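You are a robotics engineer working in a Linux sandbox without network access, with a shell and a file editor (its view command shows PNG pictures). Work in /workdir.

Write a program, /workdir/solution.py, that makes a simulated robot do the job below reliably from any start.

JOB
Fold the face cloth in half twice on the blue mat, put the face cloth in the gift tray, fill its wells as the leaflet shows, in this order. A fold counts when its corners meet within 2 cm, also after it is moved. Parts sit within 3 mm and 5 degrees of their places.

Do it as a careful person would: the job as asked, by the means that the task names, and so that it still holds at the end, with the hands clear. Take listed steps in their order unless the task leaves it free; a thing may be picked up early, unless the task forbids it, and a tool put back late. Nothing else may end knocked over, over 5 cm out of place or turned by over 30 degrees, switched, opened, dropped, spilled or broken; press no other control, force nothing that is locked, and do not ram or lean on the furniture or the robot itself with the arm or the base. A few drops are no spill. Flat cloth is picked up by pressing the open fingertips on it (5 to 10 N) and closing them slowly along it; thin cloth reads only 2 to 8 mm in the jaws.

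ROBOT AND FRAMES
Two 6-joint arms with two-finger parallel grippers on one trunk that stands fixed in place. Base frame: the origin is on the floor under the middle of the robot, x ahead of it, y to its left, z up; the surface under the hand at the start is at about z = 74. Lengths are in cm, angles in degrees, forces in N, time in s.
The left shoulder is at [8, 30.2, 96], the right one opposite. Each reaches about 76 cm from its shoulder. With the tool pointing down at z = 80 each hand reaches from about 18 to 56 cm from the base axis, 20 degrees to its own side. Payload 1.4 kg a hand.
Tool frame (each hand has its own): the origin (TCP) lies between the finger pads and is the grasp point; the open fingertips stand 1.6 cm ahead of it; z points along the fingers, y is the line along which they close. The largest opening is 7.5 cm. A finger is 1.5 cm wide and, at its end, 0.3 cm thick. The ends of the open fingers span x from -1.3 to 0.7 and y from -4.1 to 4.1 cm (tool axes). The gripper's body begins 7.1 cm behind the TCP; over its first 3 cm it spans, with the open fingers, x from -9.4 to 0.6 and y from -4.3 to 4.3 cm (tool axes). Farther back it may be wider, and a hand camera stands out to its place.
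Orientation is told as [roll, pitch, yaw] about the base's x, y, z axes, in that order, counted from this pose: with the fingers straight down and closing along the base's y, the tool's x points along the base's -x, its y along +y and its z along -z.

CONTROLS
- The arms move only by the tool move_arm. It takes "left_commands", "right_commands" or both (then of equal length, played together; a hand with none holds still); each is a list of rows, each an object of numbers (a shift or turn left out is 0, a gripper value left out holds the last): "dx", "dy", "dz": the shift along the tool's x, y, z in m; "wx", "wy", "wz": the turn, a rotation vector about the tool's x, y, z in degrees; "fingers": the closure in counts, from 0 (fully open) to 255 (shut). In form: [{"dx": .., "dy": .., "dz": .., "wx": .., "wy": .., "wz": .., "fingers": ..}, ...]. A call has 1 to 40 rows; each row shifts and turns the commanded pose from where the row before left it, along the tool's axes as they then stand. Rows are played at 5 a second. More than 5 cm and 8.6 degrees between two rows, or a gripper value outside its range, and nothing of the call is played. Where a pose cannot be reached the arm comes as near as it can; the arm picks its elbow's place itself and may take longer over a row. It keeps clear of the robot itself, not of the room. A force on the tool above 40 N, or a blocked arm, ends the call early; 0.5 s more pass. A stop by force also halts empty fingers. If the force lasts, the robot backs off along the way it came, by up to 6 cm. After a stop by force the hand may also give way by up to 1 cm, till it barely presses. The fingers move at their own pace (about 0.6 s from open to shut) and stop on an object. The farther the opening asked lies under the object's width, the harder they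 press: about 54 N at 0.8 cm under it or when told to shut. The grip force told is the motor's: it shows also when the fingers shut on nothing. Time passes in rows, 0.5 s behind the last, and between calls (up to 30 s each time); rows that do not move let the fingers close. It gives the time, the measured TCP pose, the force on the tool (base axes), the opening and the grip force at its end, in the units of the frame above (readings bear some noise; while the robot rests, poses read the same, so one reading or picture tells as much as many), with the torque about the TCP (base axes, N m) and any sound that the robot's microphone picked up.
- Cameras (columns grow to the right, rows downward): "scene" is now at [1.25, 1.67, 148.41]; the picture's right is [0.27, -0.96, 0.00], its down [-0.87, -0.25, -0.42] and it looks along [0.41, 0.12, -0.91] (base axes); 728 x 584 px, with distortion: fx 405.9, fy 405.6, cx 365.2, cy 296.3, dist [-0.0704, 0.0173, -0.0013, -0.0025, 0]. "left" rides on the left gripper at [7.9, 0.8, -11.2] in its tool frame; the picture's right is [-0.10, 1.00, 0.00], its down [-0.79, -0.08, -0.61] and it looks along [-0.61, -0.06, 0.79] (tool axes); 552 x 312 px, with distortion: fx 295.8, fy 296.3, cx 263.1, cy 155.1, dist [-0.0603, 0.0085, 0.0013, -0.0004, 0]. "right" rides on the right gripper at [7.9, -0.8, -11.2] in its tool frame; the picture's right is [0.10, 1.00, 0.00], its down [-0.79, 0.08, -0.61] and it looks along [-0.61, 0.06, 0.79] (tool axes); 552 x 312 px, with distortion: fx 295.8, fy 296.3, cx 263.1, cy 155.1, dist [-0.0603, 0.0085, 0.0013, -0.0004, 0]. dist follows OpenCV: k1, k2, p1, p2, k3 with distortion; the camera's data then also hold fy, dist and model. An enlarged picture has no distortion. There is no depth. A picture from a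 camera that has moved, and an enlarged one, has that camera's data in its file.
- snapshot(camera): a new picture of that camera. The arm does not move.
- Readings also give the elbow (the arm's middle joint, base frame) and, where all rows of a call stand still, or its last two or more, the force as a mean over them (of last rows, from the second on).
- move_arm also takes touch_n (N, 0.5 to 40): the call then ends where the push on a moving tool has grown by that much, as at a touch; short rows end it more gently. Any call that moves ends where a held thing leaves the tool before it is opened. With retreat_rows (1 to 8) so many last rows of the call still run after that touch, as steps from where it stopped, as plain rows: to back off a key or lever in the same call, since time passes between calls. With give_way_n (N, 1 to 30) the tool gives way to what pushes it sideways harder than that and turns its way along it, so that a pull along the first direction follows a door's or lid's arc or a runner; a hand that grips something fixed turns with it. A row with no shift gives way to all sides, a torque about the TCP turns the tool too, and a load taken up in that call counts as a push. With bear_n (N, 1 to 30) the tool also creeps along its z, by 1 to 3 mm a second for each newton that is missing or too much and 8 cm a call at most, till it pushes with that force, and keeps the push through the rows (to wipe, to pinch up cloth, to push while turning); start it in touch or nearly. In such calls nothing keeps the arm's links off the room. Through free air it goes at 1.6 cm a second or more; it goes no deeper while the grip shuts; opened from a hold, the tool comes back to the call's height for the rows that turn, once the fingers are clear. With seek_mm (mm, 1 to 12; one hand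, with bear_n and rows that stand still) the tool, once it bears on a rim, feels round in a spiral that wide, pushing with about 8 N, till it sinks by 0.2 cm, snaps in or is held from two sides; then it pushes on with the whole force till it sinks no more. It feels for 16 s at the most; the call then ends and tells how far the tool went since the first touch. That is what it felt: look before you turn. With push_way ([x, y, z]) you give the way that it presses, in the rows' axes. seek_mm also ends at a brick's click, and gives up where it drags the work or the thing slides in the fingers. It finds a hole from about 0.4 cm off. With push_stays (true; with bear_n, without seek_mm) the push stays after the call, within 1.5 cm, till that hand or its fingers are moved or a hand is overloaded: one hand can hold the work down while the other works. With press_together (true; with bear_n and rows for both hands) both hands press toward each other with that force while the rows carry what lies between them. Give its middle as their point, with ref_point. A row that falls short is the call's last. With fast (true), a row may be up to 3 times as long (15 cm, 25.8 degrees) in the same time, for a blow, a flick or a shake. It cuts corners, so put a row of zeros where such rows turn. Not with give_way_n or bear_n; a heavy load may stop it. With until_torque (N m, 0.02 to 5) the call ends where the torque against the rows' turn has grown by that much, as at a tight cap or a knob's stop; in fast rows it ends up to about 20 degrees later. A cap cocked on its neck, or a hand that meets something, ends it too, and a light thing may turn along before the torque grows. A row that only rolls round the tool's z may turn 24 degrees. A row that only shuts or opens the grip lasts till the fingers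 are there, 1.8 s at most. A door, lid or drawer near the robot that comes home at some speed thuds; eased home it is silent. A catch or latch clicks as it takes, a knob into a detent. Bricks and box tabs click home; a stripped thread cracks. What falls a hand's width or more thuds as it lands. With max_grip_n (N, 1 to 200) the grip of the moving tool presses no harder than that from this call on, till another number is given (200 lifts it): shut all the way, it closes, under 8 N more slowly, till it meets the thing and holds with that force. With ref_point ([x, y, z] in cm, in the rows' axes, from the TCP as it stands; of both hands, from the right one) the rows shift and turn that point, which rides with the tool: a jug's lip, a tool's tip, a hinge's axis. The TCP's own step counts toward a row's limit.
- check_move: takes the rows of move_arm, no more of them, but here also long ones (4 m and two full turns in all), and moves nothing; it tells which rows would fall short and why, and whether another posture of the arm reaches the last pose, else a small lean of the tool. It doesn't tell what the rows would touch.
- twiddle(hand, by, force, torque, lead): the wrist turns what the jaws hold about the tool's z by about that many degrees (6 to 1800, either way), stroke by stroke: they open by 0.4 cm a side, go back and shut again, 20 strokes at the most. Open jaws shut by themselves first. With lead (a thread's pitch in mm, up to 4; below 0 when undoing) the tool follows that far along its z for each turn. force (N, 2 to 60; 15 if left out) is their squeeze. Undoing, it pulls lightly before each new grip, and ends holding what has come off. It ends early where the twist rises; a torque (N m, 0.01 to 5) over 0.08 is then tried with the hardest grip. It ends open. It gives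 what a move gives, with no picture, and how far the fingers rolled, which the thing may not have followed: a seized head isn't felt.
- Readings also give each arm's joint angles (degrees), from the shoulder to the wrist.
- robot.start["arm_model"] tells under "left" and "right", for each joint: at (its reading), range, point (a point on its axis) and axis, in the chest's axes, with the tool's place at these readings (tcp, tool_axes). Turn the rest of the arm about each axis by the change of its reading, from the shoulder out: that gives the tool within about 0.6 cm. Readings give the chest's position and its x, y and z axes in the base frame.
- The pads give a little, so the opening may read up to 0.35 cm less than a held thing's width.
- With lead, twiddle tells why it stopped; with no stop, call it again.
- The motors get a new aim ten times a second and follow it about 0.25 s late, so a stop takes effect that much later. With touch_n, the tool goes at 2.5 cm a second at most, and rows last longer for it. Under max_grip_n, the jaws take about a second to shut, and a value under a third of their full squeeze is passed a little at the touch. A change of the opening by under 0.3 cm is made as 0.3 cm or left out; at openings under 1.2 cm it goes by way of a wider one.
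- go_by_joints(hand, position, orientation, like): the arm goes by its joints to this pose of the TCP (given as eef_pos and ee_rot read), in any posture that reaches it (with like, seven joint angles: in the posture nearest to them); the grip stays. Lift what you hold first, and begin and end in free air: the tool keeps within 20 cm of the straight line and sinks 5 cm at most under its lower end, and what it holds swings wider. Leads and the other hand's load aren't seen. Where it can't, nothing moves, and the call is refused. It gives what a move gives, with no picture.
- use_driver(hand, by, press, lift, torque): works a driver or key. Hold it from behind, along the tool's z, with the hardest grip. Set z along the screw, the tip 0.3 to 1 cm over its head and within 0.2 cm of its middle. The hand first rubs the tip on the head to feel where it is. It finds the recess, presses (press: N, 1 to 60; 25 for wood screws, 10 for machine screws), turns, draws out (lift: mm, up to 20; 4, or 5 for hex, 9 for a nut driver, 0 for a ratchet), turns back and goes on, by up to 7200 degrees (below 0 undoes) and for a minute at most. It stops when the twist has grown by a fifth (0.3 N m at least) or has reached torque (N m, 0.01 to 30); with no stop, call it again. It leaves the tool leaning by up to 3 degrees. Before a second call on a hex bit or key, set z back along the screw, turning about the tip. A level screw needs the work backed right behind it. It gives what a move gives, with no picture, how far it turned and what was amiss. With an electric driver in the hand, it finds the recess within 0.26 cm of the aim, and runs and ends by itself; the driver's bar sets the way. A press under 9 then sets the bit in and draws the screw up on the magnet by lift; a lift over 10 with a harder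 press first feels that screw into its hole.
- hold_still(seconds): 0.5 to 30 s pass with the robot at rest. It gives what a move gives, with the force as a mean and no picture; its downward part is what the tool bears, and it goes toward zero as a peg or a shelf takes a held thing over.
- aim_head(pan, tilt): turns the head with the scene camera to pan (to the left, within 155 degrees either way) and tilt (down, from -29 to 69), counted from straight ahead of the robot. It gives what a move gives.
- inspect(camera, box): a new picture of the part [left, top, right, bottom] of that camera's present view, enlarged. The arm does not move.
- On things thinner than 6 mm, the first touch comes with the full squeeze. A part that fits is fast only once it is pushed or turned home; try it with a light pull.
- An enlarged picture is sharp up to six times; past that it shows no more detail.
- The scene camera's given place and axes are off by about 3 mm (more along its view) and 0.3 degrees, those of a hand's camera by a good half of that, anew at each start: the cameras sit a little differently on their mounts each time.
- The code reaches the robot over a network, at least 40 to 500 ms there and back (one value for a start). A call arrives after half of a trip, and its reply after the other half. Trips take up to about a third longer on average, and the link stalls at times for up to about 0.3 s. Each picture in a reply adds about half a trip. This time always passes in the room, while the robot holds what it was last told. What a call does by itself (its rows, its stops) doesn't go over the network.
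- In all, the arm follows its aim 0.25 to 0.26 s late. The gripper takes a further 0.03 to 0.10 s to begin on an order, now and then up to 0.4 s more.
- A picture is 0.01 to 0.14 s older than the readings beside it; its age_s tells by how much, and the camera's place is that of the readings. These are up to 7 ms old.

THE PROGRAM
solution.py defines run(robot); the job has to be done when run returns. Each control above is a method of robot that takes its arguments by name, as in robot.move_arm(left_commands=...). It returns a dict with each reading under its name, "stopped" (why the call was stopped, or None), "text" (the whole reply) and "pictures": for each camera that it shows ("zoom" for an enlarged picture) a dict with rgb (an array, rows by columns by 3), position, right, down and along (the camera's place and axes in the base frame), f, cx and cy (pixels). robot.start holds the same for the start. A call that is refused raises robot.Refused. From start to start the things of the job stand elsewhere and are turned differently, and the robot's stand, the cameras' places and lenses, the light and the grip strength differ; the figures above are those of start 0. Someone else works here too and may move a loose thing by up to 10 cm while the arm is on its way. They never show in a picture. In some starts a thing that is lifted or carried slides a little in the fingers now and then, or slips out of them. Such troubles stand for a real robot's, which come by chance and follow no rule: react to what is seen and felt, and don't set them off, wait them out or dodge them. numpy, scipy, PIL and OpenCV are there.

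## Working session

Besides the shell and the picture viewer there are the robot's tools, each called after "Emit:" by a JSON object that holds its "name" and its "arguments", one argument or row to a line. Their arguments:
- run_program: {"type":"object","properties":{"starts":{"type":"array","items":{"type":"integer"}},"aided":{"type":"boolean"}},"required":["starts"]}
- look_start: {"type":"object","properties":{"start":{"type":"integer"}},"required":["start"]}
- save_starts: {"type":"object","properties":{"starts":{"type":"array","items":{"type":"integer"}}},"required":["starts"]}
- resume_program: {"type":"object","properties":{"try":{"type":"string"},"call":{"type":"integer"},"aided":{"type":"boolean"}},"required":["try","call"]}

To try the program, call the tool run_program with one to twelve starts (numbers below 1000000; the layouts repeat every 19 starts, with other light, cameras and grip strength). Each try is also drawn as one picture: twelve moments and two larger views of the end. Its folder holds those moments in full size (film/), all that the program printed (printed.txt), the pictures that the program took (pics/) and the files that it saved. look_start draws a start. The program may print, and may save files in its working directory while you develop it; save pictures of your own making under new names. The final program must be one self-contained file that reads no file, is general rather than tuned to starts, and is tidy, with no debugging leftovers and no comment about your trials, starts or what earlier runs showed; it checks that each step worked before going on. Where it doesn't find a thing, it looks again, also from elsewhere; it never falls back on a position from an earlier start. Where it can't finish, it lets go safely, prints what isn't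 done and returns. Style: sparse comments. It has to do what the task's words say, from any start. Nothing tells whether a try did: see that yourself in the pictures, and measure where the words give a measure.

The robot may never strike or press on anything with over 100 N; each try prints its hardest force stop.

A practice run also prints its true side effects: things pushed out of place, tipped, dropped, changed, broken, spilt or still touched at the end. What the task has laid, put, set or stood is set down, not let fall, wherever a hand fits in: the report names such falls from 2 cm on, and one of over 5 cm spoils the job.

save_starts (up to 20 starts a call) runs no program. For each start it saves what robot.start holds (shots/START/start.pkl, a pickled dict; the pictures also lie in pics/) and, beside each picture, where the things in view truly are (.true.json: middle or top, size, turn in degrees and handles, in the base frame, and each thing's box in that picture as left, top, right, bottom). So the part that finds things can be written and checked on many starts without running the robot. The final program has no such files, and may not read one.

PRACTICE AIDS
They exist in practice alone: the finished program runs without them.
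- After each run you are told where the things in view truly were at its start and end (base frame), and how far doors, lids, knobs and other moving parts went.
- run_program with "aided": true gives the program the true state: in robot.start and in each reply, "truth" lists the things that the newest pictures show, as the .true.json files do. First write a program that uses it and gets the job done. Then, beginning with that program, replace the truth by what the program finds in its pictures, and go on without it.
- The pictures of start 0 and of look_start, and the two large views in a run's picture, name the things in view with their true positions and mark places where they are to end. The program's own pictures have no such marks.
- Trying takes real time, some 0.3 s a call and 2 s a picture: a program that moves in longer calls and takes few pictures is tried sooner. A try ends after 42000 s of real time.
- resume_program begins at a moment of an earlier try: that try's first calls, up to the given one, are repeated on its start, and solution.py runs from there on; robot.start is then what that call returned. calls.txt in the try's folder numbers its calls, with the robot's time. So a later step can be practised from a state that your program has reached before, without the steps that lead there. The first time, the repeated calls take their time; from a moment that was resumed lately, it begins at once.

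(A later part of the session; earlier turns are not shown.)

```bash
cd /workdir && cat src/j_cloth.py
```

```text
class Hold:
    """A hand at a point of the cloth's edge, or at many. A stage is: run in from that point, height, tip, opening."""

    def __init__(self, hand, flip, lean, edge, inward, floor=MAT_Z):
        self.hand, self.flip, self.lean = hand, flip, lean
        self.edge, self.inward = at(edge, floor), inward

    def moved(self, edge, inward, floor=MAT_Z):
        return Hold(self.hand, self.flip, self.lean, edge, inward, floor)

    def pose(self, stage):
        R = tipped(self.inward + 90 * self.flip, self.lean, self.inward, stage[2])
        p = self.edge + way(self.inward) * stage[0] + UP * stage[1] - R @ FINGERTIP
        return p, np.broadcast_to(R, p.shape + (3,))

    def path(self, stages):
        return [self.pose(stage) for stage in stages]

    def ease(self, room, stages):
        ease = np.full(self.edge.shape[:-1] or 1, 1.8)
        for stage in stages:
            p, R = self.pose(stage)
            left = ease > 0
            if left.any():
                ease[left] = np.minimum(ease[left], room.ease(self.hand, p.reshape(-1, 3)[left], R.reshape(-1, 3, 3)[left], stage[3]))
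        return ease


class Pinch:
    """The inner finger stands on the cloth at this depth, and the outer one slides in from beside the edge."""

    def __init__(self, depth, tip, press=0, least=0.0, held=0.0):
        self.depth, self.tip, self.press, self.least, self.held = depth, tip, press, least, held
        self.height = 0.5 + held / 2
        self.opening = min((depth + 0.9) / way(tip)[0], 7.5)
        self.stages = [self.stage(self.opening), self.stage(0.4, 4)]

    def stage(self, opening, lift=0):
        half = way(self.tip) * opening / 2
        return self.depth - half[0], 0.1 + half[1] + lift, self.tip, opening


class Folder:
    """Spreads the cloth, folds it twice and puts it in the tray."""
    CORNER, END, STACK, UNPINCH = Pinch(3.2, 0, 7, 0.15), Pinch(4.0, 4, 9, 0.58), Pinch(6.6, 10, 9, 0.5, 1.3), Pinch(6.6, 0)
    INSET, END_FROM_EDGE, END_SHIFT, STACK_FROM_END = 2.0, 4.3, 0.35, 4.2
    STRIPE, EVEN_GRIP, SPRING_BACK, KNOCK = 10.7, (0.55, 0.78), 2.0, 4.2
    # The second fold draws the outer layer in. For that, the first leaves the top layer askew: its corners ahead by these, and aside.
    LEEWAY, ASIDE = np.array([-0.25, 0.65]), 0.85
    HANG = [(2, 17, 25, 0.4)] + [(-4, 28.4, 25, 0.4)] * 4
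    LAY = [(-3, 25.9, 25, 0.4), (3.5, 21.9, 25, 0.4), (15.5, 9.9, 25, 0.4)]
    BACK = [(12, 10, 25, 0.4), (7, 6, 25, 0.4), (2.8, 2.6, 25, 0.4)]
    DROP = [(2.4, 1.7, 25, 3.0), (-0.3, 5.2, 17, 3.0), (-1.3, 9.1, 0, 3.0)]
    END_UP = [(7, 4.3, 0, 0.8)]
    END_OVER = [(-13.5, 8.5, -10, 0.8), (-7.1, 6.5, -25, 0.8)]
    END_DOWN = [(-3.9, 4, -25, 0.8), (-4.25, 4, -25, 0.8)]
    END_DROP = [(-3.85, 3, -25, 4.3), (-2.5, 3.5, 0, 4.3), (0.6, 4.1, 20, 4.3), (3.6, 4.6, 20, 4.3), (3.9, 8.5, 10, 4.3)]
    STACK_UP = [(8.5, 4.5, 25, 1.2), (11.3, 9, 25, 1.2), (12, 15.2, 25, 1.2)]
    STACK_DOWN = [(14, 14.7, 25, 1.2), (14, 9.2, 25, 1.2), (11, 6.5, 25, 1.2), (8.6, 4.5, 25, 1.2)]
    STACK_DROP = [(6.8, 2.6, 12, 1.2), UNPINCH.stage(1.2, 1.8), UNPINCH.stage(5.4, 1.1), UNPINCH.stage(5.4, 7)]

    def __init__(self, worker):
        self.worker, self.room = worker, worker.room
        self.ahead, self.side, self.seen = 0.0, 1, None
        self.done, self.tried = 0, []
        self.ways = list(product(worker.hands, (1, -1), (0, 15, 30, -15)))

    def mask(self, view, area, in_tray=False):
        w = self.worker
        hidden = cover(view, [w.board.box()] + [w.tray.box()] * (not in_tray) + [f.solid() for f in w.found.values()], 2)
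        shown = cover(view, [at(area, MAT_Z)]) & cover(view, [at(w.mat_area, MAT_Z)]) & ~(hidden | w.robot_in(view))
        return cloth_mask(view, w.mat, shown, in_tray)

    def outline(self, round_about=None, levels=(CLOTH_TOP,), in_tray=False):
        """The cloth's outline, from an enlarged picture of that area or of where it is found."""
        w = self.worker
        if round_about is None:
            view = w.snap()
            self.seen = self.mask(view, rectangle(((w.back - w.mat_front) / 2, 55), ((w.back + w.mat_front) / 2, 15)))
            round_about = outline_of(view, self.seen)
            if not len(round_about):
                raise Mishap('the cloth is not to be seen')
        low, high = round_about[:, :2].min(0) - 3, round_about[:, :2].max(0) + 3
        low[0] = max(low[0], w.mat_front + 0.3)
        area = rectangle((high - low) / 2, (high + low) / 2)
        view = w.zoom(w.view, at(area, MAT_Z + 1))
        return outline_of(view, self.mask(view, area, in_tray), levels)

    def quad(self, layers, length):
        """The corners of the folded cloth, if it lies square with about that length."""
        quad = quad_of(self.outline(levels=CLOTH_TOP + np.array([0, 0.8 * (layers - 1)])), self.ahead)
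        if quad is None or abs(dist(quad, np.roll(quad, -1, 0)) - [CLOTH_SIDE / 2, length] * 2).max() > 2.6:
            raise Mishap('the folded cloth does not lie square')
        self.ahead = heading(quad[2] - quad[1]) - 90
        return quad

    def unmoved(self):
        """Whether what shows of the cloth's rim is where it was seen."""
        w, view = self.worker, self.worker.snap()
        cloth, mat = cloth_and_mat(view, w.mat)
        clear = w.robot_in(view) == 0
        inside = clear & ndi.binary_erosion(self.seen, iterations=3)
        return (mat > np.maximum(cloth, 0.4))[inside].sum() < 30 + 0.03 * inside.sum()

    def edge_seen(self, view, ends, out, height, span):
        """How far out from these two points the cloth's edge is in a hand's picture, or None."""
        beside = cover(view, [np.vstack([ends + out * run for run in (span - 2.3, span + 1)])])
        shares = cloth_and_mat(view, mat_colour(view, beside) if beside.sum() > 100 else self.worker.mat)
        return edge_offsets(view, *shares, ends[:, :2], out, MAT_Z + height, span)

    def sighted(self, hold, height):
        """The hold, moved onto the cloth's edge as the hand's own camera sees it."""
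        out = -way(hold.inward)
        offsets = self.edge_seen(self.worker.snap(hold.hand), hold.edge + np.cross(UP, out) * [[-1.8], [1.8]], out, height, 1.8)
        return hold if offsets is None else hold.moved(hold.edge + out * offsets.mean(), hold.inward)

    def slide(self, hold, stages, openings, shift=0.0, **options):
        """Moves the hand in step with its fingers, which are quicker by a row."""
        poses = hold.path(stages[1:] + stages[-1:] * 2)
        self.worker.move({hold.hand: [(p + shift, R, opening) for (p, R), opening in zip(poses, np.r_[openings, openings[-1]])]}, **options)

    def pinch(self, hold, pinch):
        w, hand = self.worker, hold.hand
        above, R = hold.pose(pinch.stage(pinch.opening))
        w.go(hand, above + UP * 1.3)
        w.settle([hand])
        push = dict(bear_n=pinch.press, push_way=(R.T @ -UP).tolist())
        w.stay(hand, 7, may_stop=True, **dict(push, bear_n=3.0))
        w.stay(hand, 7, may_stop=True, **push)
        miss, openings = hand.p - above, np.linspace(pinch.opening, 0, 9)
        self.slide(hold, [pinch.stage(a) for a in openings.clip(pinch.held)], openings, miss, may_stop=True, max_grip_n=200, **push)
        if hand.opening > pinch.held + 1.4 or hand.grip < 5:
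            w.jaws([hand], 0)
        caught = hand.opening
        w.go(hand, hand.p + UP * 1.5)
        return caught > pinch.least and hand.opening > 0.15

    def put_back(self, hold, pinch):
        openings = np.linspace(0.8, pinch.opening, 6)
        self.worker.move({hold.hand: hold.path([pinch.stage(0.8, 0.5)])})
        self.slide(hold, [pinch.stage(a, 0.5) for a in openings], openings, may_stop=True)
        self.worker.move({hold.hand: hold.path([pinch.stage(pinch.opening, 4)])}, step=2)

    def grasp(self, holds, pinch, wanted=(0.0, 7.5)):
        """Pinches the cloth; anew if the fingers do not hold the wanted thickness."""
        w = self.worker
        for hold in holds:
            w.jaws([hold.hand], pinch.opening)
            w.travel(hold.hand, *hold.pose(pinch.stage(pinch.opening, 4)))
        if not self.unmoved():
            raise Mishap('the cloth was moved')
        if w.tray_moved():
            raise Mishap('the tray was moved')
        for hold in holds:
            for last in (False, False, True):
                hold = self.sighted(hold, pinch.height)
                if self.pinch(hold, pinch) and (last or wanted[0] < hold.hand.opening < wanted[1]):
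                    break
                self.put_back(hold, pinch)
            else:
                raise Mishap('the %s fingers did not catch the cloth' % hold.hand.name)

    def carry(self, holds, stages, step=1.5):
        self.worker.move({hold.hand: hold.path(stages) for hold in holds}, step=step)
        if any(hold.hand.opening < 0.15 for hold in holds):
            raise Mishap('the cloth slipped from the fingers')

    def hanging(self, hands):
        """A solid round the cloth that hangs from these hands."""
        spread = 5 if len(hands) > 1 else 8
        below = [hand.p + grid((-spread, spread), (-spread, spread), (0, MAT_Z - hand.p[2])) for hand in hands]
        return [np.vstack(below)]

    def let_go(self, holds, stages):
        w, hands = self.worker, [hold.hand for hold in holds]
        self.carry(holds, stages[:1])
        w.jaws(hands, stages[0][3])
        self.carry(holds, stages[1:], 2)
        w.park(*hands)

    def corner_hold(self, hand, flip, lean, corner, yaw, side):
        """A hand on the edge that leaves the corner with that heading; side is 1 at the edge's left end."""
        return Hold(hand, flip, lean, corner + way(yaw)[..., :2] * self.INSET, yaw - 90 * side)

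    def corner_holds(self, ends):
        """For the right and the left hand, the ways to hold its end of an edge."""
        return [[self.corner_hold(hand, hand.side, lean, *end, hand.side) for lean in leans]
                for hand, end, leans in zip(self.worker.hands[::-1], ends, ((20, 30, 10, 38), (10, 20, 0, 30)))]

    def apart(self, *holds):
        """The gap between the two hands as they pinch."""
        one, other = (Room.BALLS[:, :3] @ R.T + p for p, R in (hold.pose(self.CORNER.stage(0.4)) for hold in holds))
        return (dist(one[:, None], other) - Room.BALLS[:, 3:] - Room.BALLS[:, 3]).min()

    def plan_corners(self, pairs):
        """Holds for both hands on one of these pairs of corners, or None."""
        for right, left in pairs:
            ways = self.corner_holds([(right.p, right.ahead), (left.p, left.behind)])
            ways = [[(hold.ease(self.room, self.CORNER.stages)[0], i, hold) for i, hold in enumerate(some)] for some in ways]
            fit, holds = max(((min(one, other, self.apart(a, b) - 1.5, 1.0) - (i + j) / 50, [a, b])
                              for (one, i, a), (other, j, b) in product(*ways)), key=lambda option: option[0])
            if fit > 0.45:
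                return holds

    def gaps(self, rims):
        return np.minimum(self.room.gap(rims, far=5.0), rims[..., 0].min(-1) - self.worker.mat_front + 1)

    def drags(self, outline, held, other, side):
        """Ways to drag one corner till its edge is taut: how well both hands then get at that edge, the hold, and where it ends."""
        goals = held.p + grid(np.arange(-20, 21, 2), np.arange(-20, 21, 2))
        goals = goals[dist(goals, other.p) > (25 if other.flaw < 2.2 else 32)]
        if held.flaw > 3.5 or not len(goals):
            return
        trails = goals + unit(other.p - goals) * np.minimum(dist(goals, other.p), 26.5)[:, None]
        rim, yaws = outline[::8], heading(trails - goals)
        share = (dist(rim, other.p) / (dist(rim, other.p) + dist(rim, held.p)))[:, None]
        swept = rim + share * (goals - held.p)[:, None] + (1 - share) * (trails - other.p)[:, None]
        value = np.minimum(self.gaps(at(swept, MAT_Z)), 3.5) / 2 - dist(goals, held.p) / 15 - held.flaw / 5
        ways = self.corner_holds([(goals, yaws), (trails, yaws + 180)][::-side])
        value += np.min([np.max([hold.ease(self.room, self.CORNER.stages) for hold in some], 0) for some in ways], 0).clip(-3, 1.3)
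        some, yaw = np.argsort(-value)[:25], held.behind if side > 0 else held.ahead
        for how in self.ways:
            hold, there = self.corner_hold(*how, held.p, yaw, side), self.corner_hold(*how, goals[some], yaws[some], side)
            ease = np.minimum(hold.ease(self.room, self.CORNER.stages), there.ease(self.room, self.DROP)).clip(max=1.0)
            total = value[some] + ease + 5 * (ease > 0.3) - abs(hold.lean) / 100 - abs(wrap(yaws[some] - yaw)) / 150
            best = total.argmax()
            if ease[best] > 0:
                yield total[best], hold, hold.moved(there.edge[best], there.inward[best])

    def plan_drag(self, outline, pairs):
        """Where no two corners show on one edge, a corner's edge is drawn out of the heap."""
        edges = [(pair[k], pair[1 - k], 2 * k - 1) for pair in pairs[:1] for k in (0, 1)]
        edges = edges or [(corner, Corner(outline, round((corner.run - side * CLOTH_SIDE) / 0.2)), side)
                          for corner in corners_of(outline)[:3] for side in (1, -1)]
        drags = [drag for edge in edges for drag in self.drags(outline, *edge)]
        if not drags:
            raise Mishap('no corner of the cloth is in reach')
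        return max(drags, key=lambda drag: drag[0])[1:]

    def free_corners(self):
        """Holds on two corners of one edge; the cloth is dragged by one corner until there are such."""
        for _ in range(4):
            outline = self.outline()
            pairs = corner_pairs(outline)
            holds = self.plan_corners(pairs)
            if holds:
                return holds
            hold, there = self.plan_drag(outline, pairs)
            self.grasp([hold], self.CORNER)
            self.carry([there], self.BACK[-1:])
            self.let_go([there], self.DROP)
        raise Mishap('two corners of the cloth could not be got at')

    def edge_hold(self, hand, lean, origin, ahead):
        """A hand at its end of the edge that has its middle at origin."""
        return Hold(hand, -hand.side, lean, origin + way(ahead + 90)[..., :2] * hand.side * (CLOTH_SIDE / 2 - self.INSET), ahead)

    def tray_holds(self, hold, middle):
        """The four ways to lay the cloth in the tray; middle is from the held edge to its middle, along and across."""
        tray = self.worker.tray
        inward = tray.pose[2] + 90 * np.arange(4)
        return hold.moved(tray.world(Tray.COMPARTMENT) - turn(UP, inward) @ at(middle, 0), inward, MAT_Z + Tray.FLOOR)

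    def plan_spread(self, holds):
        """Where to lay the cloth out so that all later steps are in reach: its near edge's middle, heading, leans, and the end to fold over."""
        w, room = self.worker, self.room
        x = grid(np.arange(max(27, w.mat_front + 4.5), 39, 1.5), np.arange(-2, 38, 0.75), np.arange(-18, 19, 6))
        rim = along(rectangle((8.5, CLOTH_SIDE / 2), (8.5, 0)), 1.5)[0]
        gaps = self.gaps(at(x[:, None, :2], MAT_Z) + at(rim, 0) @ turn(UP, x[:, 2]).swapaxes(1, 2))
        x, gaps = (a[gaps > min(1.5, gaps.max() - 0.5)] for a in (x, gaps))
        leans, stages = (10, 20, 30), [self.HANG[-1], self.LAY[-1]] + self.DROP
        first = np.array([[self.edge_hold(hold.hand, lean, x[:, :2], x[:, 2]).ease(room, stages) - abs(lean - hold.lean) / 40
                           for lean in leans] for hold in holds])
        keep = np.argsort(-first.max(1).min(0) - np.minimum(gaps, 3.5) / 2)[:300]
        x, gaps, first, scores = x[keep], gaps[keep], first[..., keep], []
        for side in (1, -1):
            def end(side, run):
                return x[:, :2] + (way(x[:, 2]) * run + way(x[:, 2] + 90) * side * CLOTH_SIDE / 2)[:, :2], x[:, 2] - 90 * side
            second = [self.second_ease(Hold(*how, *end(side, 4.5)), end(-side, 4.5)[0]) for how in self.ways]
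            near = x[:, :2] - way(x[:, 2] + 90)[:, :2] * side * (CLOTH_SIDE / 2 - self.STACK_FROM_END)
            third = [self.stack_ease(Hold(*how, near, x[:, 2]), (7.2 + self.SPRING_BACK, side * (7 - self.STACK_FROM_END))).max(0) for how in self.ways]
            ease = np.array([*first.max(1), np.max(second, 0), np.max(third, 0)])
            scores.append(ease.min(0) + 0.1 * ease.sum(0) + np.minimum(gaps, 3.5) / 2 - abs(x[:, 2]) / 60 - x[:, 0] / 60 + 0.15 * side)
        other, best = np.unravel_index(np.argmax(scores), np.shape(scores))
        return x[best, :2], x[best, 2], [leans[e[:, best].argmax()] for e in first], 1 - 2 * other

    def fold_once(self):
        """Hangs the cloth by two corners, lays over half of it down, and brings those corners back onto the other two."""
        w, holds = self.worker, self.free_corners()
        origin, ahead, leans, self.side = self.plan_spread(holds)
        hands = [hold.hand for hold in holds]

        def edge():
            return [self.edge_hold(hand, lean, origin, ahead) for hand, lean in zip(hands, leans)]
        self.grasp(holds, self.CORNER)
        self.carry(holds, [self.CORNER.stage(0.4, 6.5)], 2.5)
        w.settle(hands, 0.3, 1)
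        self.carry(edge(), self.HANG, 2.5)
        if w.tray_moved(self.hanging(hands)):
            origin, ahead, leans, self.side = self.plan_spread(holds)
            self.carry(edge(), self.HANG[1:], 2.5)
        for again in range(3):
            if again:
                self.carry(edge(), self.LAY[1::-1] + self.HANG[1:], 2.5)
            self.carry(edge(), self.LAY)
            corners = self.laid_corners(origin, ahead)
            if corners is not None:
                break
        else:
            raise Mishap('the cloth did not lie out flat')
        self.ahead, leeway = heading(corners[1] - corners[0]) - 90, self.LEEWAY[::-self.side]
        origin, ahead = self.advanced(corners.mean(0) - way(self.ahead + 90)[:2] * self.side * self.ASIDE, self.ahead, leeway)
        for enough in (0.4, 0.55, np.inf):
            self.carry(edge(), self.BACK)
            w.settle(hands, 0.2, 2)
            leads = self.corner_leads(corners)
            if leads is None or abs(leads - leeway).max() < enough:
                break
            self.carry(edge(), self.BACK[1::-1])
            origin, ahead = self.advanced(origin, ahead, 0.8 * (leeway - leads).clip(-2, 2))
        self.let_go(edge(), self.DROP)

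    def laid_corners(self, origin, ahead):
        """The right and the left corner that lie on the mat; None unless a straight edge runs between them."""
        outline = self.outline(origin + rectangle((5, 15), (2, 0)) @ turn(UP, ahead)[:2, :2].T)
        found = [corner for corner in corners_of(outline) if corner.flaw < 3]
        ends = [origin + way(ahead + 90 * side)[:2] * CLOTH_SIDE / 2 for side in (-1, 1)]
        corners = np.array([min((corner.p for corner in found), key=lambda p: dist(p, end), default=origin) for end in ends])
        if dist(corners, ends).max() < 6 and abs(dist(*corners) - CLOTH_SIDE) < 1.3:
            run, off = ((outline - corners.mean(0)) @ turn(UP, heading(corners[1] - corners[0]))[:2, :2]).T
            if np.ptp(off[(abs(run) < 12.5) & (off > -4)]) < 0.85:
                return corners

    def advanced(self, origin, ahead, shifts):
        """An edge's middle and heading after its right and left corner have gone ahead by these."""
        return origin + way(ahead)[:2] * shifts.mean(), ahead - np.degrees((shifts[1] - shifts[0]) / CLOTH_SIDE)

    def corner_leads(self, corners):
        """How far the two held corners would come to lie ahead of these, told by the stripe on the top layer."""
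        w, out = self.worker, way(self.ahead)
        view = w.zoom(w.view, [at(corners, MAT_Z) + out * run for run in (-3, 17)])
        shares = colour_shares(view, w.mat)
        return edge_offsets(view, shares['cream'] + shares['white'], shares['purple'], corners + out[:2] * self.STRIPE, out, MAT_Z + 2)

    def second_ease(self, hold, goal):
        return np.minimum(hold.ease(self.room, self.END.stages),
                          hold.moved(goal, hold.inward).ease(self.room, self.END_OVER + self.END_DROP)) - abs(hold.lean) / 60

    def choose(self, edge, inward, score):
        """The best hold at this point of an edge; one that has failed before counts for less."""
        how = max(self.ways, key=lambda how: score(Hold(*how, edge, inward)) - 0.3 * self.tried.count(how))
        self.tried.append(how)
        return Hold(*how, edge, inward)

    def onto_end(self, hold, corner):
        """The hold, moved onto the end that lies at this corner as the hand's own camera sees it."""
        out = way(hold.inward)
        offsets = self.edge_seen(self.worker.snap(hold.hand), at(corner, MAT_Z) + way(self.ahead) * [[0.5], [11]], out, 1.2, 2.4)
        return hold.moved(hold.edge + out * ((at(corner, MAT_Z) - hold.edge) @ out + (-0.3 if offsets is None else offsets[0])), hold.inward)

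    def fold_twice(self):
        """Brings one end over onto the other."""
        w, quad = self.worker, self.quad(2, CLOTH_SIDE)
        near, out = quad[[0, 3]], way(self.ahead)[:2]
        ends = near + unit(quad[[1, 2]] - quad[[0, 3]]) * self.END_FROM_EDGE
        start, goal = ends[::-self.side] + [0 * out, out * self.END_SHIFT]
        hold = self.choose(start, self.ahead - 90 * self.side, lambda hold: min(self.second_ease(hold, goal)[0], 1.2 - abs(hold.lean) / 60)
                           + 0.1 * hold.flip * self.side)
        self.grasp([hold], self.END, self.EVEN_GRIP)
        self.carry([hold], self.END_UP)
        over = hold.moved(goal, hold.inward)
        self.carry([over], self.END_OVER)
        over = self.onto_end(over, near[::self.side][0])
        self.carry([over], self.END_DOWN)
        w.settle([hold.hand], 0.15, 2)
        self.let_go([over], self.END_DROP)

    def stack_ease(self, hold, middle):
        there = self.tray_holds(hold, middle).ease(self.room, self.STACK_DOWN[:2] + self.STACK_DROP)
        return np.minimum(hold.ease(self.room, self.STACK.stages + self.STACK_UP[-1:]), there[:, None]) - abs(hold.lean) / 60

    def near_edge(self, quad):
        """Where the folded cloth is held, the heading in from there, and the way from there to its middle."""
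        open_end, spine = quad[[0, 3][::self.side]]
        edge, inward = open_end + unit(spine - open_end) * self.STACK_FROM_END, heading(quad[0] - quad[3]) + 90
        return edge, inward, turn(UP, -inward)[:2, :2] @ (quad.mean(0) - edge) + [self.SPRING_BACK, 0]

    def unpinch(self, hold):
        """Lets go while the inner finger pins the layers, so that they do not slide."""
        w, openings = self.worker, np.linspace(1.2, 5.4, 6)
        self.carry([hold], self.STACK_DROP[:2])
        w.settle([hold.hand], 0.2, 1)
        self.carry([hold], [self.UNPINCH.stage(1.2, 1.1)])
        self.slide(hold, [self.UNPINCH.stage(a, 1.1) for a in openings], openings)
        self.carry([hold], self.STACK_DROP[-1:])

    def knock_up(self, hold, middle):
        """Drags the stack by its top into the compartment's corner, whose walls even its edges."""
        w, hand = self.worker, hold.hand
        start, end = (hold.moved(hold.edge + turn(UP, hold.inward) @ at(middle - np.sign(middle) * run, 0), hold.inward, hold.edge[2])
                      for run in (0, self.KNOCK))
        w.move({hand: [(*start.pose((0, 5, 0)), 0)]})
        w.move({hand: start.path([(0, 1.3, 0)])}, step=1.5)
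        w.settle([hand], 0.15, 1)
        w.move({hand: end.path([(0, 1.3, 0)] * 2 + [(0, 2.5, 0), (0, 6, 0)])}, step=0.8)

    def to_tray(self):
        """Lifts the folded cloth by its near edge and drags it down into the tray."""
        w, (edge, inward, middle) = self.worker, self.near_edge(self.quad(4, CLOTH_SIDE / 2))

        def scores(hold):
            turns = wrap(self.tray_holds(hold, middle).inward - inward)
            return np.minimum(self.stack_ease(hold, middle)[:, 0], 1.2 - abs(hold.lean) / 60) - abs(turns) / 600
        hold = self.choose(edge, inward, lambda hold: scores(hold).max())
        hand = hold.hand
        self.grasp([hold], self.STACK)
        self.carry([hold], self.STACK_UP)
        w.settle([hand], 0.3, 1)
        for _ in range(4):
            there, best = self.tray_holds(hold, middle), scores(hold).argmax()
            over = hold.moved(there.edge[best], there.inward[best], there.edge[best, 2])
            above = over.pose(self.STACK_DOWN[0])
            w.move({hand: list(zip(*hand.kin.arc(hand.aim, above, 4))) + [above] * 3}, step=2.5)
            if not w.tray_moved(self.hanging([hand])):
                self.carry([over], self.STACK_DOWN[1:])
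                if not w.tray_moved(self.hanging([hand])):
                    break
                self.carry([over], self.STACK_UP)
        with suppress(Mishap):
            self.unpinch(over)
            self.knock_up(over, middle)
        self.back_off()

    def check_in_tray(self):
        w = self.worker
        area = w.tray.world(at(rectangle((9.5, 9.5), Tray.COMPARTMENT[:2]), 0))
        outline = self.outline(area, CLOTH_TOP + Tray.FLOOR + np.array([0, 2.4]), True)
        if len(outline) < 150 or outside_by(area[:, :2], outline).max() > 1.5:
            raise Mishap('the cloth does not lie in the tray')
        w.cloth_packed = True

    def back_off(self):
        """Lays down what the hands hold of the cloth, and takes them away."""
        w = self.worker
        for hand in w.hands:
            hand.resync()
        holding = [hand for hand in w.hands if hand.width == 0 and hand.opening > 0.15]
        if holding:
            drops = [max(0, hand.p[2] - MAT_Z - 7) for hand in holding]
            w.move({hand: [(hand.p + drop * (way(self.ahead) / 2 - UP), hand.R)] for hand, drop in zip(holding, drops)}, 1.5, may_stop=True)
        away = [hand for hand in w.hands if not w.parked(hand)]
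        if away:
            w.jaws(away, 4.0, may_stop=True)
            w.move({hand: [(at(hand.p, max(hand.p[2], MAT_Z + 12)), hand.R)] for hand in away}, 2, may_stop=True)
        for hand in away:
            w.park(hand)

    def step(self):
        self.worker.survey()
        (self.fold_once, self.fold_twice, self.to_tray, self.check_in_tray)[self.done]()
        self.done, self.tried = self.done + 1, []

    def fold_and_pack(self):
        persist(self.step, self.back_off, lambda: self.done == 4, 11)
```

```bash
cd /workdir && cat src/c_motion.py src/i_worker.py src/z_run.py
```

```text
class Mishap(Exception):
    """A step did not work."""


def persist(step, back_off, done, most):
    """Repeats a step until the work is done, and backs off after each mishap."""
    mishap = None
    for _ in range(most):
        try:
            if mishap:
                print('Trying again, as %s.' % mishap)
                back_off()
            mishap = None
            step()
        except Mishap as raised:
            mishap = raised
        if done():
            return
    raise mishap or Mishap('the tries ran out')


class Hand:
    """One arm. Its joints read with constant errors, which are learnt from its camera's pictures of the tray."""
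    # Joint offsets, turn and shift of the arm's base, turn and shift of the camera's mount.
    FAULT_SPREAD = np.array([0.6, 0.6, 0.7, 2.5, 2.5, 3.0] + [0.3] * 3 + [0.5] * 3 + [0.2] * 6)
    PLAY = np.array([0.25] * 3 + [0.1] * 3)

    def __init__(self, name, start):
        self.name, self.side = name, 1 if name == 'left' else -1
        self.kin = Kinematics(start['arm_model'][name], np.array(start['chest position'], float))
        self.fault, self.looks, self.load = np.zeros(18), [], None
        self.read(start)
        self.resync()
        self.width = self.opening

    def forget(self):
        self.fault, self.looks = np.zeros(18), []
        self.p, self.R = self.reading
        self.resync()

    def read(self, reply):
        self.reading = np.array(reply[self.name + '_eef_pos'], float), from_rpy(reply[self.name + '_ee_rot'])
        self.opening, self.grip = float(reply[self.name + '_opening']), float(reply[self.name + '_gripper_force'])
        self.p, self.R = self.true(*self.reading, self.fault)

    def resync(self):
        self.order, self.aim = self.reading, (self.p, self.R)

    def true(self, p, R, fault):
        """Where the tool truly is when it is read at this pose."""
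        _, points, axes = self.kin.chain(p, R)
        spins = [axis * offset for axis, offset in zip(axes, fault)]
        for point, spin in zip(points[::-1] + [at((40, 0), MAT_Z)], spins[::-1] + [fault[6:9]]):
            Q = from_rotvec(spin)
            p, R = point + apply(Q, p - point), Q @ R
        return p + fault[9:12], R

    def told(self, p, R, rounds=4):
        """The pose to ask for, to get the tool truly to this one."""
        q, Q = p, R
        for _ in range(rounds):
            a, A = self.true(q, Q, self.fault)
            q, Q = q + p - a, R @ A.swapaxes(-1, -2) @ Q
        return q, Q

    def margin(self, p, R):
        return self.kin.margin(*self.told(p, R, 1))

    def camera(self, mount, reading, fault):
        p, R = self.true(*reading, fault)
        return p + R @ (mount[0] + fault[15:]), R @ from_rotvec(fault[12:15]) @ mount[1]

    def learn(self, view, covariance):
        """Takes in a picture whose camera has been put in its true place."""
        def misses(fault):
            found = [fault / self.FAULT_SPREAD]
            for view, weight in self.looks:
                p, R = self.camera(view.mount, view.reading, fault)
                found.append(weight @ np.r_[to_rotvec(R @ view.R.T), p - view.pos])
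            return np.concatenate(found)
        self.looks.append((view, np.linalg.cholesky(np.linalg.inv(covariance + np.diag(self.PLAY ** 2))).T))
        self.fault = least_squares(misses, self.fault, loss='soft_l1', f_scale=2, diff_step=1e-4, max_nfev=8).x
        self.p, self.R = self.true(*self.reading, self.fault)
        self.aim = self.true(*self.order, self.fault)

    def rows_to(self, order, count, width):
        (start, axes), rows = self.order, []
        whole = to_rotvec(axes.T @ order[1])
        for share in np.arange(1, count + 1) / count:
            p, R = self.order
            q, Q = self.kin.within_reach(start + (order[0] - start) * share, axes @ from_rotvec(whole * share))
            shift, spin = R.T @ (q - p), to_rotvec(R.T @ Q)
            shift, spin = (v * min(1, most / (np.linalg.norm(v) + 1e-9)) for v, most in ((shift, 4.95), (spin, 8.5)))
            rows.append(dict(zip(('dx', 'dy', 'dz', 'wx', 'wy', 'wz'), np.r_[(shift / 100).round(5), spin.round(2)].tolist())))
            if width != self.width:
                rows[-1]['fingers'] = counts(self.width + (width - self.width) * share)
            self.order = p + R @ shift, R @ from_rotvec(spin)
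        self.width = width
        return rows


def counts(width):
    return int(round(255 * (1 - np.clip(width, 0, 7.5) / 7.5)))


class Body:
    """The robot's calls, in true poses."""

    def __init__(self, robot):
        self.robot = robot
        self.hands = self.left, self.right = Hand('left', robot.start), Hand('right', robot.start)

    def note(self, reply):
        for hand in self.hands:
            if hand.name + '_eef_pos' in reply:
                hand.read(reply)
        return reply

    def play(self, rows, may_stop=False, **options):
        for first in range(0, max(map(len, rows.values())), 40):
            commands = {hand.name + '_commands': some[first:first + 40] for hand, some in rows.items()}
            try:
                reply = self.note(self.robot.move_arm(**commands, **options))
            except self.robot.Refused as refusal:
                reply = {'stopped': 'a move was refused: %s' % refusal}
            stop = reply['stopped'] or next((key for key in reply if 'out of reach' in key), None)
            if stop or 'bear_n' in options:
                for hand in rows:
                    hand.resync()
            if stop and not may_stop:
                raise Mishap(stop)
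            if stop:
                return stop

    def move(self, paths, step=4.3, spin=7.5, **options):
        """Straight lines through {hand: [(place, axes), ...]}, the hands in step; a third entry is the opening."""
        rows = {hand: [] for hand in paths}
        for goals in zip(*paths.values()):
            orders = [hand.told(np.asarray(goal[0], float), goal[1]) for hand, goal in zip(paths, goals)]
            count = max(max(dist(p, hand.order[0]) / step, np.linalg.norm(to_rotvec(hand.order[1].T @ R)) / spin)
                        for hand, (p, R) in zip(paths, orders))
            for hand, goal, order in zip(paths, goals, orders):
                rows[hand] += hand.rows_to(order, max(1, int(np.ceil(count))), goal[2] if len(goal) > 2 else hand.width)
                hand.aim = np.asarray(goal[0], float), goal[1]
        return self.play(rows, **options)

    def go(self, hand, p, R=None, **options):
        return self.move({hand: [(p, hand.aim[1] if R is None else R)]}, **options)

    def stay(self, hand, count, **options):
        return self.play({hand: [{'dx': 0.0}] * count}, **options)

    def hold_still(self, seconds):
        self.note(self.robot.hold_still(seconds=seconds))

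    def jaws(self, hands, width, **options):
        for hand in hands:
            hand.width = width
        return self.play({hand: [{'fingers': counts(width)}] for hand in hands}, **options)

    def settle(self, hands, within=0.12, rounds=3):
        """Makes up for what the soft joints leave the tools short of their aims."""
        aims = {hand: [hand.aim] for hand in hands}
        for _ in range(rounds):
            if all(dist(hand.p, hand.aim[0]) < within for hand in hands):
                break
            for hand in hands:
                hand.resync()
            self.move(aims)

    def snap(self, hand=None):
        camera = hand.name if hand else 'scene'
        view = View(self.note(self.robot.snapshot(camera=camera))['pictures'][camera])
        if hand:
            p, R = view.reading = hand.reading
            view.mount = R.T @ (view.pos - p), R.T @ view.R
            view.pos, view.R = hand.camera(view.mount, view.reading, hand.fault)
        return view

    def zoom(self, view, points, pad=6):
        px = view.project(np.reshape(points, (-1, 3)))
        lo = np.clip(px.min(0) - pad, 0, [view.w - 20, view.h - 20])
        hi = np.clip(px.max(0) + pad, lo + 19, [view.w - 1, view.h - 1])
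        box = [int(lo[0]), int(lo[1]), int(hi[0]), int(hi[1])]
        return View(self.note(self.robot.inspect(camera='scene', box=box))['pictures']['zoom'])


class Worker(Body):
    """The robot at the table: what it has seen there, and its ways between the things."""
    PARKED = {'left': (116, 33, 99, 0, 0, 0), 'right': (-35, 24, 98, 0, 0, 0)}
    GAZES = ((24, 58), (50, 62), (-8, 62))

    def __init__(self, robot):
        super().__init__(robot)
        self.room = Room()
        self.gaze = self.view = self.mat = self.mat_front = self.mat_area = self.back = None
        self.tray = self.board = self.ground = None
        self.goods, self.found, self.packed, self.cloth_packed = make_goods(), {}, [], False
        self.doubts, self.trail = [], 52

    def raised(self, hand, pose, z):
        """That pose, lifted to at least z and drawn in as far as the arm needs for it."""
        polar = hand.kin.polar(*pose)
        if polar[2] >= z:
            return pose
        x = grid(np.arange(0, 12, 1.5), np.arange(0, 31, 10))
        x = x[np.argsort(x[:, 0] + x[:, 1] / 5)]
        polar[2] = z
        p, R = hand.kin.pose(polar - x[:, :1] * [0, 1, 0, 0, 0, 0] - x[:, 1:] * [0, 0, 0, 0, 0, 1])
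        best = np.minimum(hand.margin(p, R), 2.5).argmax()
        return p[best], R[best]

    def route(self, hand, p, R):
        """The way up, and the way round and down to this pose, as low as it can be."""
        hand.resync()
        load, enough, bulges = (None, 1.5, (0,)) if hand.load is None else (hand.load.points, 1.1, (0, 5, -5, 10, -10, 15, -15))
        for z, bulge in product(np.arange(MAT_Z + 3, MAT_Z + 27, 1.5 if load is None else 0.8), bulges):
            start, goal = self.raised(hand, hand.aim, z), self.raised(hand, (p, R), z)
            poses = hand.kin.arc(start, goal, 48, bulge)
            if bulge and hand.margin(*poses)[4:-4].min() < 3:
                continue
            gaps = self.room.clearance(hand, *poses, hand.opening, (), load)
            if gaps.min() > enough or gaps.min() > min(gaps[0], gaps[-1]) - 0.2 and z > MAT_Z + 12:
                break
        else:
            bulge = 0
        count = 1 + int(max(dist(start[0], goal[0]) / 6 + abs(bulge) / 2, np.linalg.norm(to_rotvec(start[1].T @ goal[1])) / 22,
                            abs(hand.kin.polar(*start)[3] - hand.kin.polar(*goal)[3]) / 22))
        onward = list(zip(*hand.kin.arc(start, goal, count, bulge))) + [(p, R)] * int(goal[0][2] > p[2] + 0.01)
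        return [start] * (start is not hand.aim), onward

    def travel(self, hand, p, R):
        up, onward = self.route(hand, p, R)
        if up:
            self.move({hand: up})
            self.settle([hand], 0.4, 1)
        self.move({hand: onward}, step=4.3 if hand.load is None else 3.1)

    def parked(self, hand):
        return dist(hand.p, hand.kin.pose(self.PARKED[hand.name])[0]) < 3

    def park(self, *hands):
        paths = {hand: sum(self.route(hand, *hand.kin.pose(self.PARKED[hand.name])), [])
                 for hand in hands or self.hands if not self.parked(hand)}
        if paths:
            length = max(map(len, paths.values()))
            self.move({hand: path + path[-1:] * (length - len(path)) for hand, path in paths.items()})

    def turn_head(self, gaze):
        if gaze != self.gaze:
            self.robot.aim_head(pan=gaze[0], tilt=gaze[1])
            self.gaze, self.view = gaze, self.snap()

    def find_mat(self):
        self.turn_head(self.GAZES[0])
        self.mat = mat_colour(self.view, cover(self.view, [at(rectangle((18, 35), (42, 20)), MAT_Z)]))
        blue = colour_shares(self.view, self.mat)['mat']
        strip = grid(np.arange(20.5, 40, 0.25), np.arange(-5, 45, 1.0), [MAT_Z]).reshape(-1, 50, 3)
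        rows = sample(blue, self.view.project(strip)).mean(1)
        self.mat_front = strip[np.argmax(rows > 0.6 * rows.max()), 0, 0]
        patches = ndi.label(ndi.binary_opening(blue > 0.5, iterations=2))[0]
        largest = patches == 1 + np.bincount(patches.ravel(), minlength=2)[1:].argmax()
        self.mat_area = outline_round(self.view.on_level(np.argwhere(largest)[::7, ::-1], MAT_Z))

    def spot_wooden(self, kind, known, hiding=()):
        """The tray or the board, where it was known to be or elsewhere in view; None if it is not made out."""
        for thing, enough in [(copy.copy(known), 0.6)] * (known is not None) + [(None, 0.5)]:
            if thing is None:
                view = self.snap()
                thing = search_wooden(view, kind, self.robot_in(view) | cover(view, hiding), known)
            view = self.zoom(self.view, thing.box(), 10)
            hidden = self.robot_in(view) | cover(view, list(hiding) + (self.contents(thing) if kind is Tray else []))
            if fit_wooden(view, thing, (10, 6, 4, 3, 2), hidden) > enough:
                return thing

    def find_wooden(self, kind, known):
        for gaze in self.GAZES:
            self.turn_head(gaze)
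            thing = self.spot_wooden(kind, known)
            if thing:
                break
        self.turn_head(self.GAZES[0])
        if not thing:
            raise Mishap('the %s is not to be seen' % kind.__name__.lower())
        return thing

    def find_tray(self):
        self.note_tray(self.find_wooden(Tray, self.tray))

    def tray_moved(self, hiding=()):
        """Looks, as far as the arms and these solids let it be seen, whether the tray is still in its place."""
        tray = self.spot_wooden(Tray, self.tray, hiding)
        if tray and dist(tray.box(), self.tray.box()).max() > 0.7:
            self.hold_still(2)
            self.note_tray(self.spot_wooden(Tray, tray, hiding) or tray)
            return True
        return False

    def note_tray(self, tray):
        self.tray = tray
        self.room.put('tray', tray.solids())
        self.room.put('cloth', self.cloth_solid(tray))
        for good in self.packed:
            self.place(seated(good, tray))
        self.back = max(59.0, tray.box()[:, 0].max() + 2)
        self.room.put('leaflet', [at(rectangle((15, 45), (self.back + 15 + step / 3, 10)), MAT_Z + step + 6) for step in range(0, 25, 6)])

    def cloth_solid(self, tray):
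        return [tray.world(grid((-14.7, 1.7), (-8.2, 8.2), (0.5, 4.0)))] * self.cloth_packed

    def contents(self, tray):
        return self.cloth_solid(tray) + [seated(good, tray).solid() for good in self.packed]

    def place(self, found):
        self.found[found.good.name] = found
        self.room.put(found.good.name, [found.solid()])

    def lose(self, good, near):
        """Forgets where a good is; the search for it begins near there."""
        self.found.pop(good.name, None)
        self.room.put(good.name, [])
        self.trail = near[1]

    def doubt(self, found):
        self.doubts.append(found)
        self.lose(found.good, found.p)

    def others(self, good):
        return [found.solid() for found in self.found.values() if found.good is not good]

    def sight(self, view, near, hiding=(), floor=0.0):
        return Sight(view, self.mat, near, self.robot_in(view) | cover(view, hiding), floor)

    def follow_goods(self):
        """Fits the loose goods anew where they were, and forgets those that have gone."""
        known = [found for found in self.found.values() if found.good not in self.packed]
        if known:
            points = np.vstack([found.solid() for found in known])
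            sight = self.sight(self.zoom(self.view, points, 12), points.mean(0))
        for before in known:
            found = refit(sight, before, self.ground, (0.3, 0.3, 3, 3, 3), (0.2, 0.15, 0.1, 0.08, 0.08))
            self.place(found)
            if found.score < max(0.7, 0.8 * before.score):
                self.lose(found.good, found.p)

    def search(self, goods, area, hiding=()):
        """The likeliest poses of these goods in that part of the table."""
        view = self.zoom(self.view, [at(area, MAT_Z), at(area, MAT_Z + 6)])
        sight = self.sight(view, at(area.mean(0), MAT_Z), self.others(None) + list(hiding))
        return [found for found in (seek_good(sight, good, self.ground, area) for good in goods) if found]

    def seek_goods(self):
        """Searches the mat, part by part, and then the tray for the goods whose places are not known."""
        def lost():
            return [good for good in self.goods if good.name not in self.found]
        strips = [(self.trail, 0.0)] + [(y, 0.1) for y in (52, 14, -22) if abs(y - self.trail) > 8]
        parts = [(rectangle((23, 26), (37, y)), [self.tray.box()], odds) for y, odds in strips] + [(self.tray.box()[:4, :2], [], 0.2)]
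        options = []
        for gaze, (area, hiding, odds) in product(self.GAZES, parts):
            if not lost():
                break
            self.turn_head(gaze)
            for found in self.search(lost(), area, hiding):
                doubts = sum(doubt.good is found.good and dist(doubt.p, found.p) < 2.5 for doubt in self.doubts)
                options.append((found.score - odds - 0.12 * doubts, found))
            enough = 1.03 if hiding else 0.8 if gaze != self.GAZES[-1] else 0.62
            for worth, found in sorted(options, key=lambda option: -option[0]):
                if worth > enough and found.good in lost():
                    self.place(found)
        self.turn_head(self.GAZES[0])

    def close_look(self, found):
        """The good's pose from an enlarged picture, whichever way up it lies."""
        sight, good = self.sight(self.zoom(self.view, found.solid(), 12), found.p), found.good
        other = seek_good(sight, good, self.ground, circle(4, found.p[:2]))
        fits = [refit(sight, one, self.ground, (0.2, 0.2, 3, 6, 6), FINE) for one in (found, other) if one]
        self.place(fits[-1] if fits[-1].score > fits[0].score + 0.04 else fits[0])
        return self.found[good.name]

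    def survey(self):
        self.find_tray()
        self.board = self.find_wooden(Board, self.board)
        self.room.put('board', [self.board.box()])
        self.ground = Ground(self.board, self.tray, self.cloth_packed)
        self.follow_goods()
        self.seek_goods()

    def fingers_in(self, view, hand):
        return cover(view, [solid @ hand.R.T + hand.p for solid in finger_solids(hand.opening)], 4)

    def robot_in(self, view):
        """A mask of the arms and their stand in a picture of the scene camera."""
        cube, solids = grid((-1, 1), (-1, 1), (-1, 1)), [STAND]
        for hand in self.hands:
            joints = hand.kin.chain(hand.p, hand.R)[1][1:5]
            solids += [np.vstack([a + 4.5 * cube, b + 4.5 * cube]) for a, b in zip(joints, joints[1:])]
            parts = finger_solids(hand.opening) + [CAMERA + 2 * cube, hand.kin.wrist + UP * 3 + 4.5 * cube]
            parts += [] if hand.load is None else [hand.load.points]
            solids += [part @ hand.R.T + hand.p for part in parts]
        return cover(view, solids, 2)

    def view_tray(self, hand):
        """Looks at the tray with the wrist turned three ways, and more if a look fails."""
        x = grid(np.arange(-180, 180, 15), np.arange(-10, 41, 10), (-20, 0, 20), (22, 26, 30, 34), (2, 8))
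        R = grip_axes(*x[:, :3].T)
        gaze = R @ unit([-0.55, 0, 0.84])
        p = self.tray.world(x[:, 4:] * [1, 0, 0]) - gaze * x[:, 3:4] - R @ CAMERA
        fit = np.nonzero((p[:, 2] > MAT_Z + 9) & (self.room.ease(hand, p, R, 7.5) > 1.9))[0]
        roll = hand.kin.chain(p[fit], R[fit])[0][:, 5]
        cost = x[fit, 3] / 8 + 3 * gaze[fit, 2] + abs(x[fit, 2]) / 60 - x[fit, 4] / 12
        for tried, wanted in enumerate((-70, 0, 70, 35, -35)):
            if len(hand.looks) >= 3 or tried - len(hand.looks) > 1 or not len(fit):
                break
            best = fit[np.argmin(cost + abs(roll - wanted) / 20)]
            self.travel(hand, p[best], R[best])
            view = self.snap(hand)
            placed = place_camera(view, self.tray, self.fingers_in(view, hand), (6.0, 2.0) if len(hand.looks) < 2 else (2.0, 0.7))
            if placed:
                hand.learn(view.shifted(placed[0]), placed[1])
        self.park(hand)

    def calibrate(self, hand):
        """Learns an arm's errors; looks taken while the tray was moved are thrown away."""
        for _ in range(3):
            before = self.tray.box()
            self.view_tray(hand)
            self.find_tray()
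            if dist(before, self.tray.box()).max() < 0.4 and len(hand.looks) > 1:
                return
            hand.forget()
        raise Mishap('the %s camera does not make out the tray' % hand.name)

    def get_ready(self):
        self.park()
        self.find_mat()
        self.survey()
        for hand in self.hands:
            self.calibrate(hand)


def run(robot):
    worker = Worker(robot)
    folder, packer = Folder(worker), Packer(worker)
    try:
        worker.get_ready()
        folder.fold_and_pack()
        packer.fill_wells()
        print('The cloth is folded and in the tray, and the wells are filled.')
    except (Mishap, robot.Refused) as mishap:
        left = ['first fold', 'second fold'][folder.done:] + ['cloth into the tray'] * (not worker.cloth_packed)
        left += ['%s into its well' % good.name for good in worker.goods if good not in worker.packed]
        print('Stopped, as %s. Not done: %s.' % (mishap, ', '.join(left)))
        for tidy in (packer.put_away, packer.back_off):
            with suppress(Mishap, robot.Refused):
                tidy()
```

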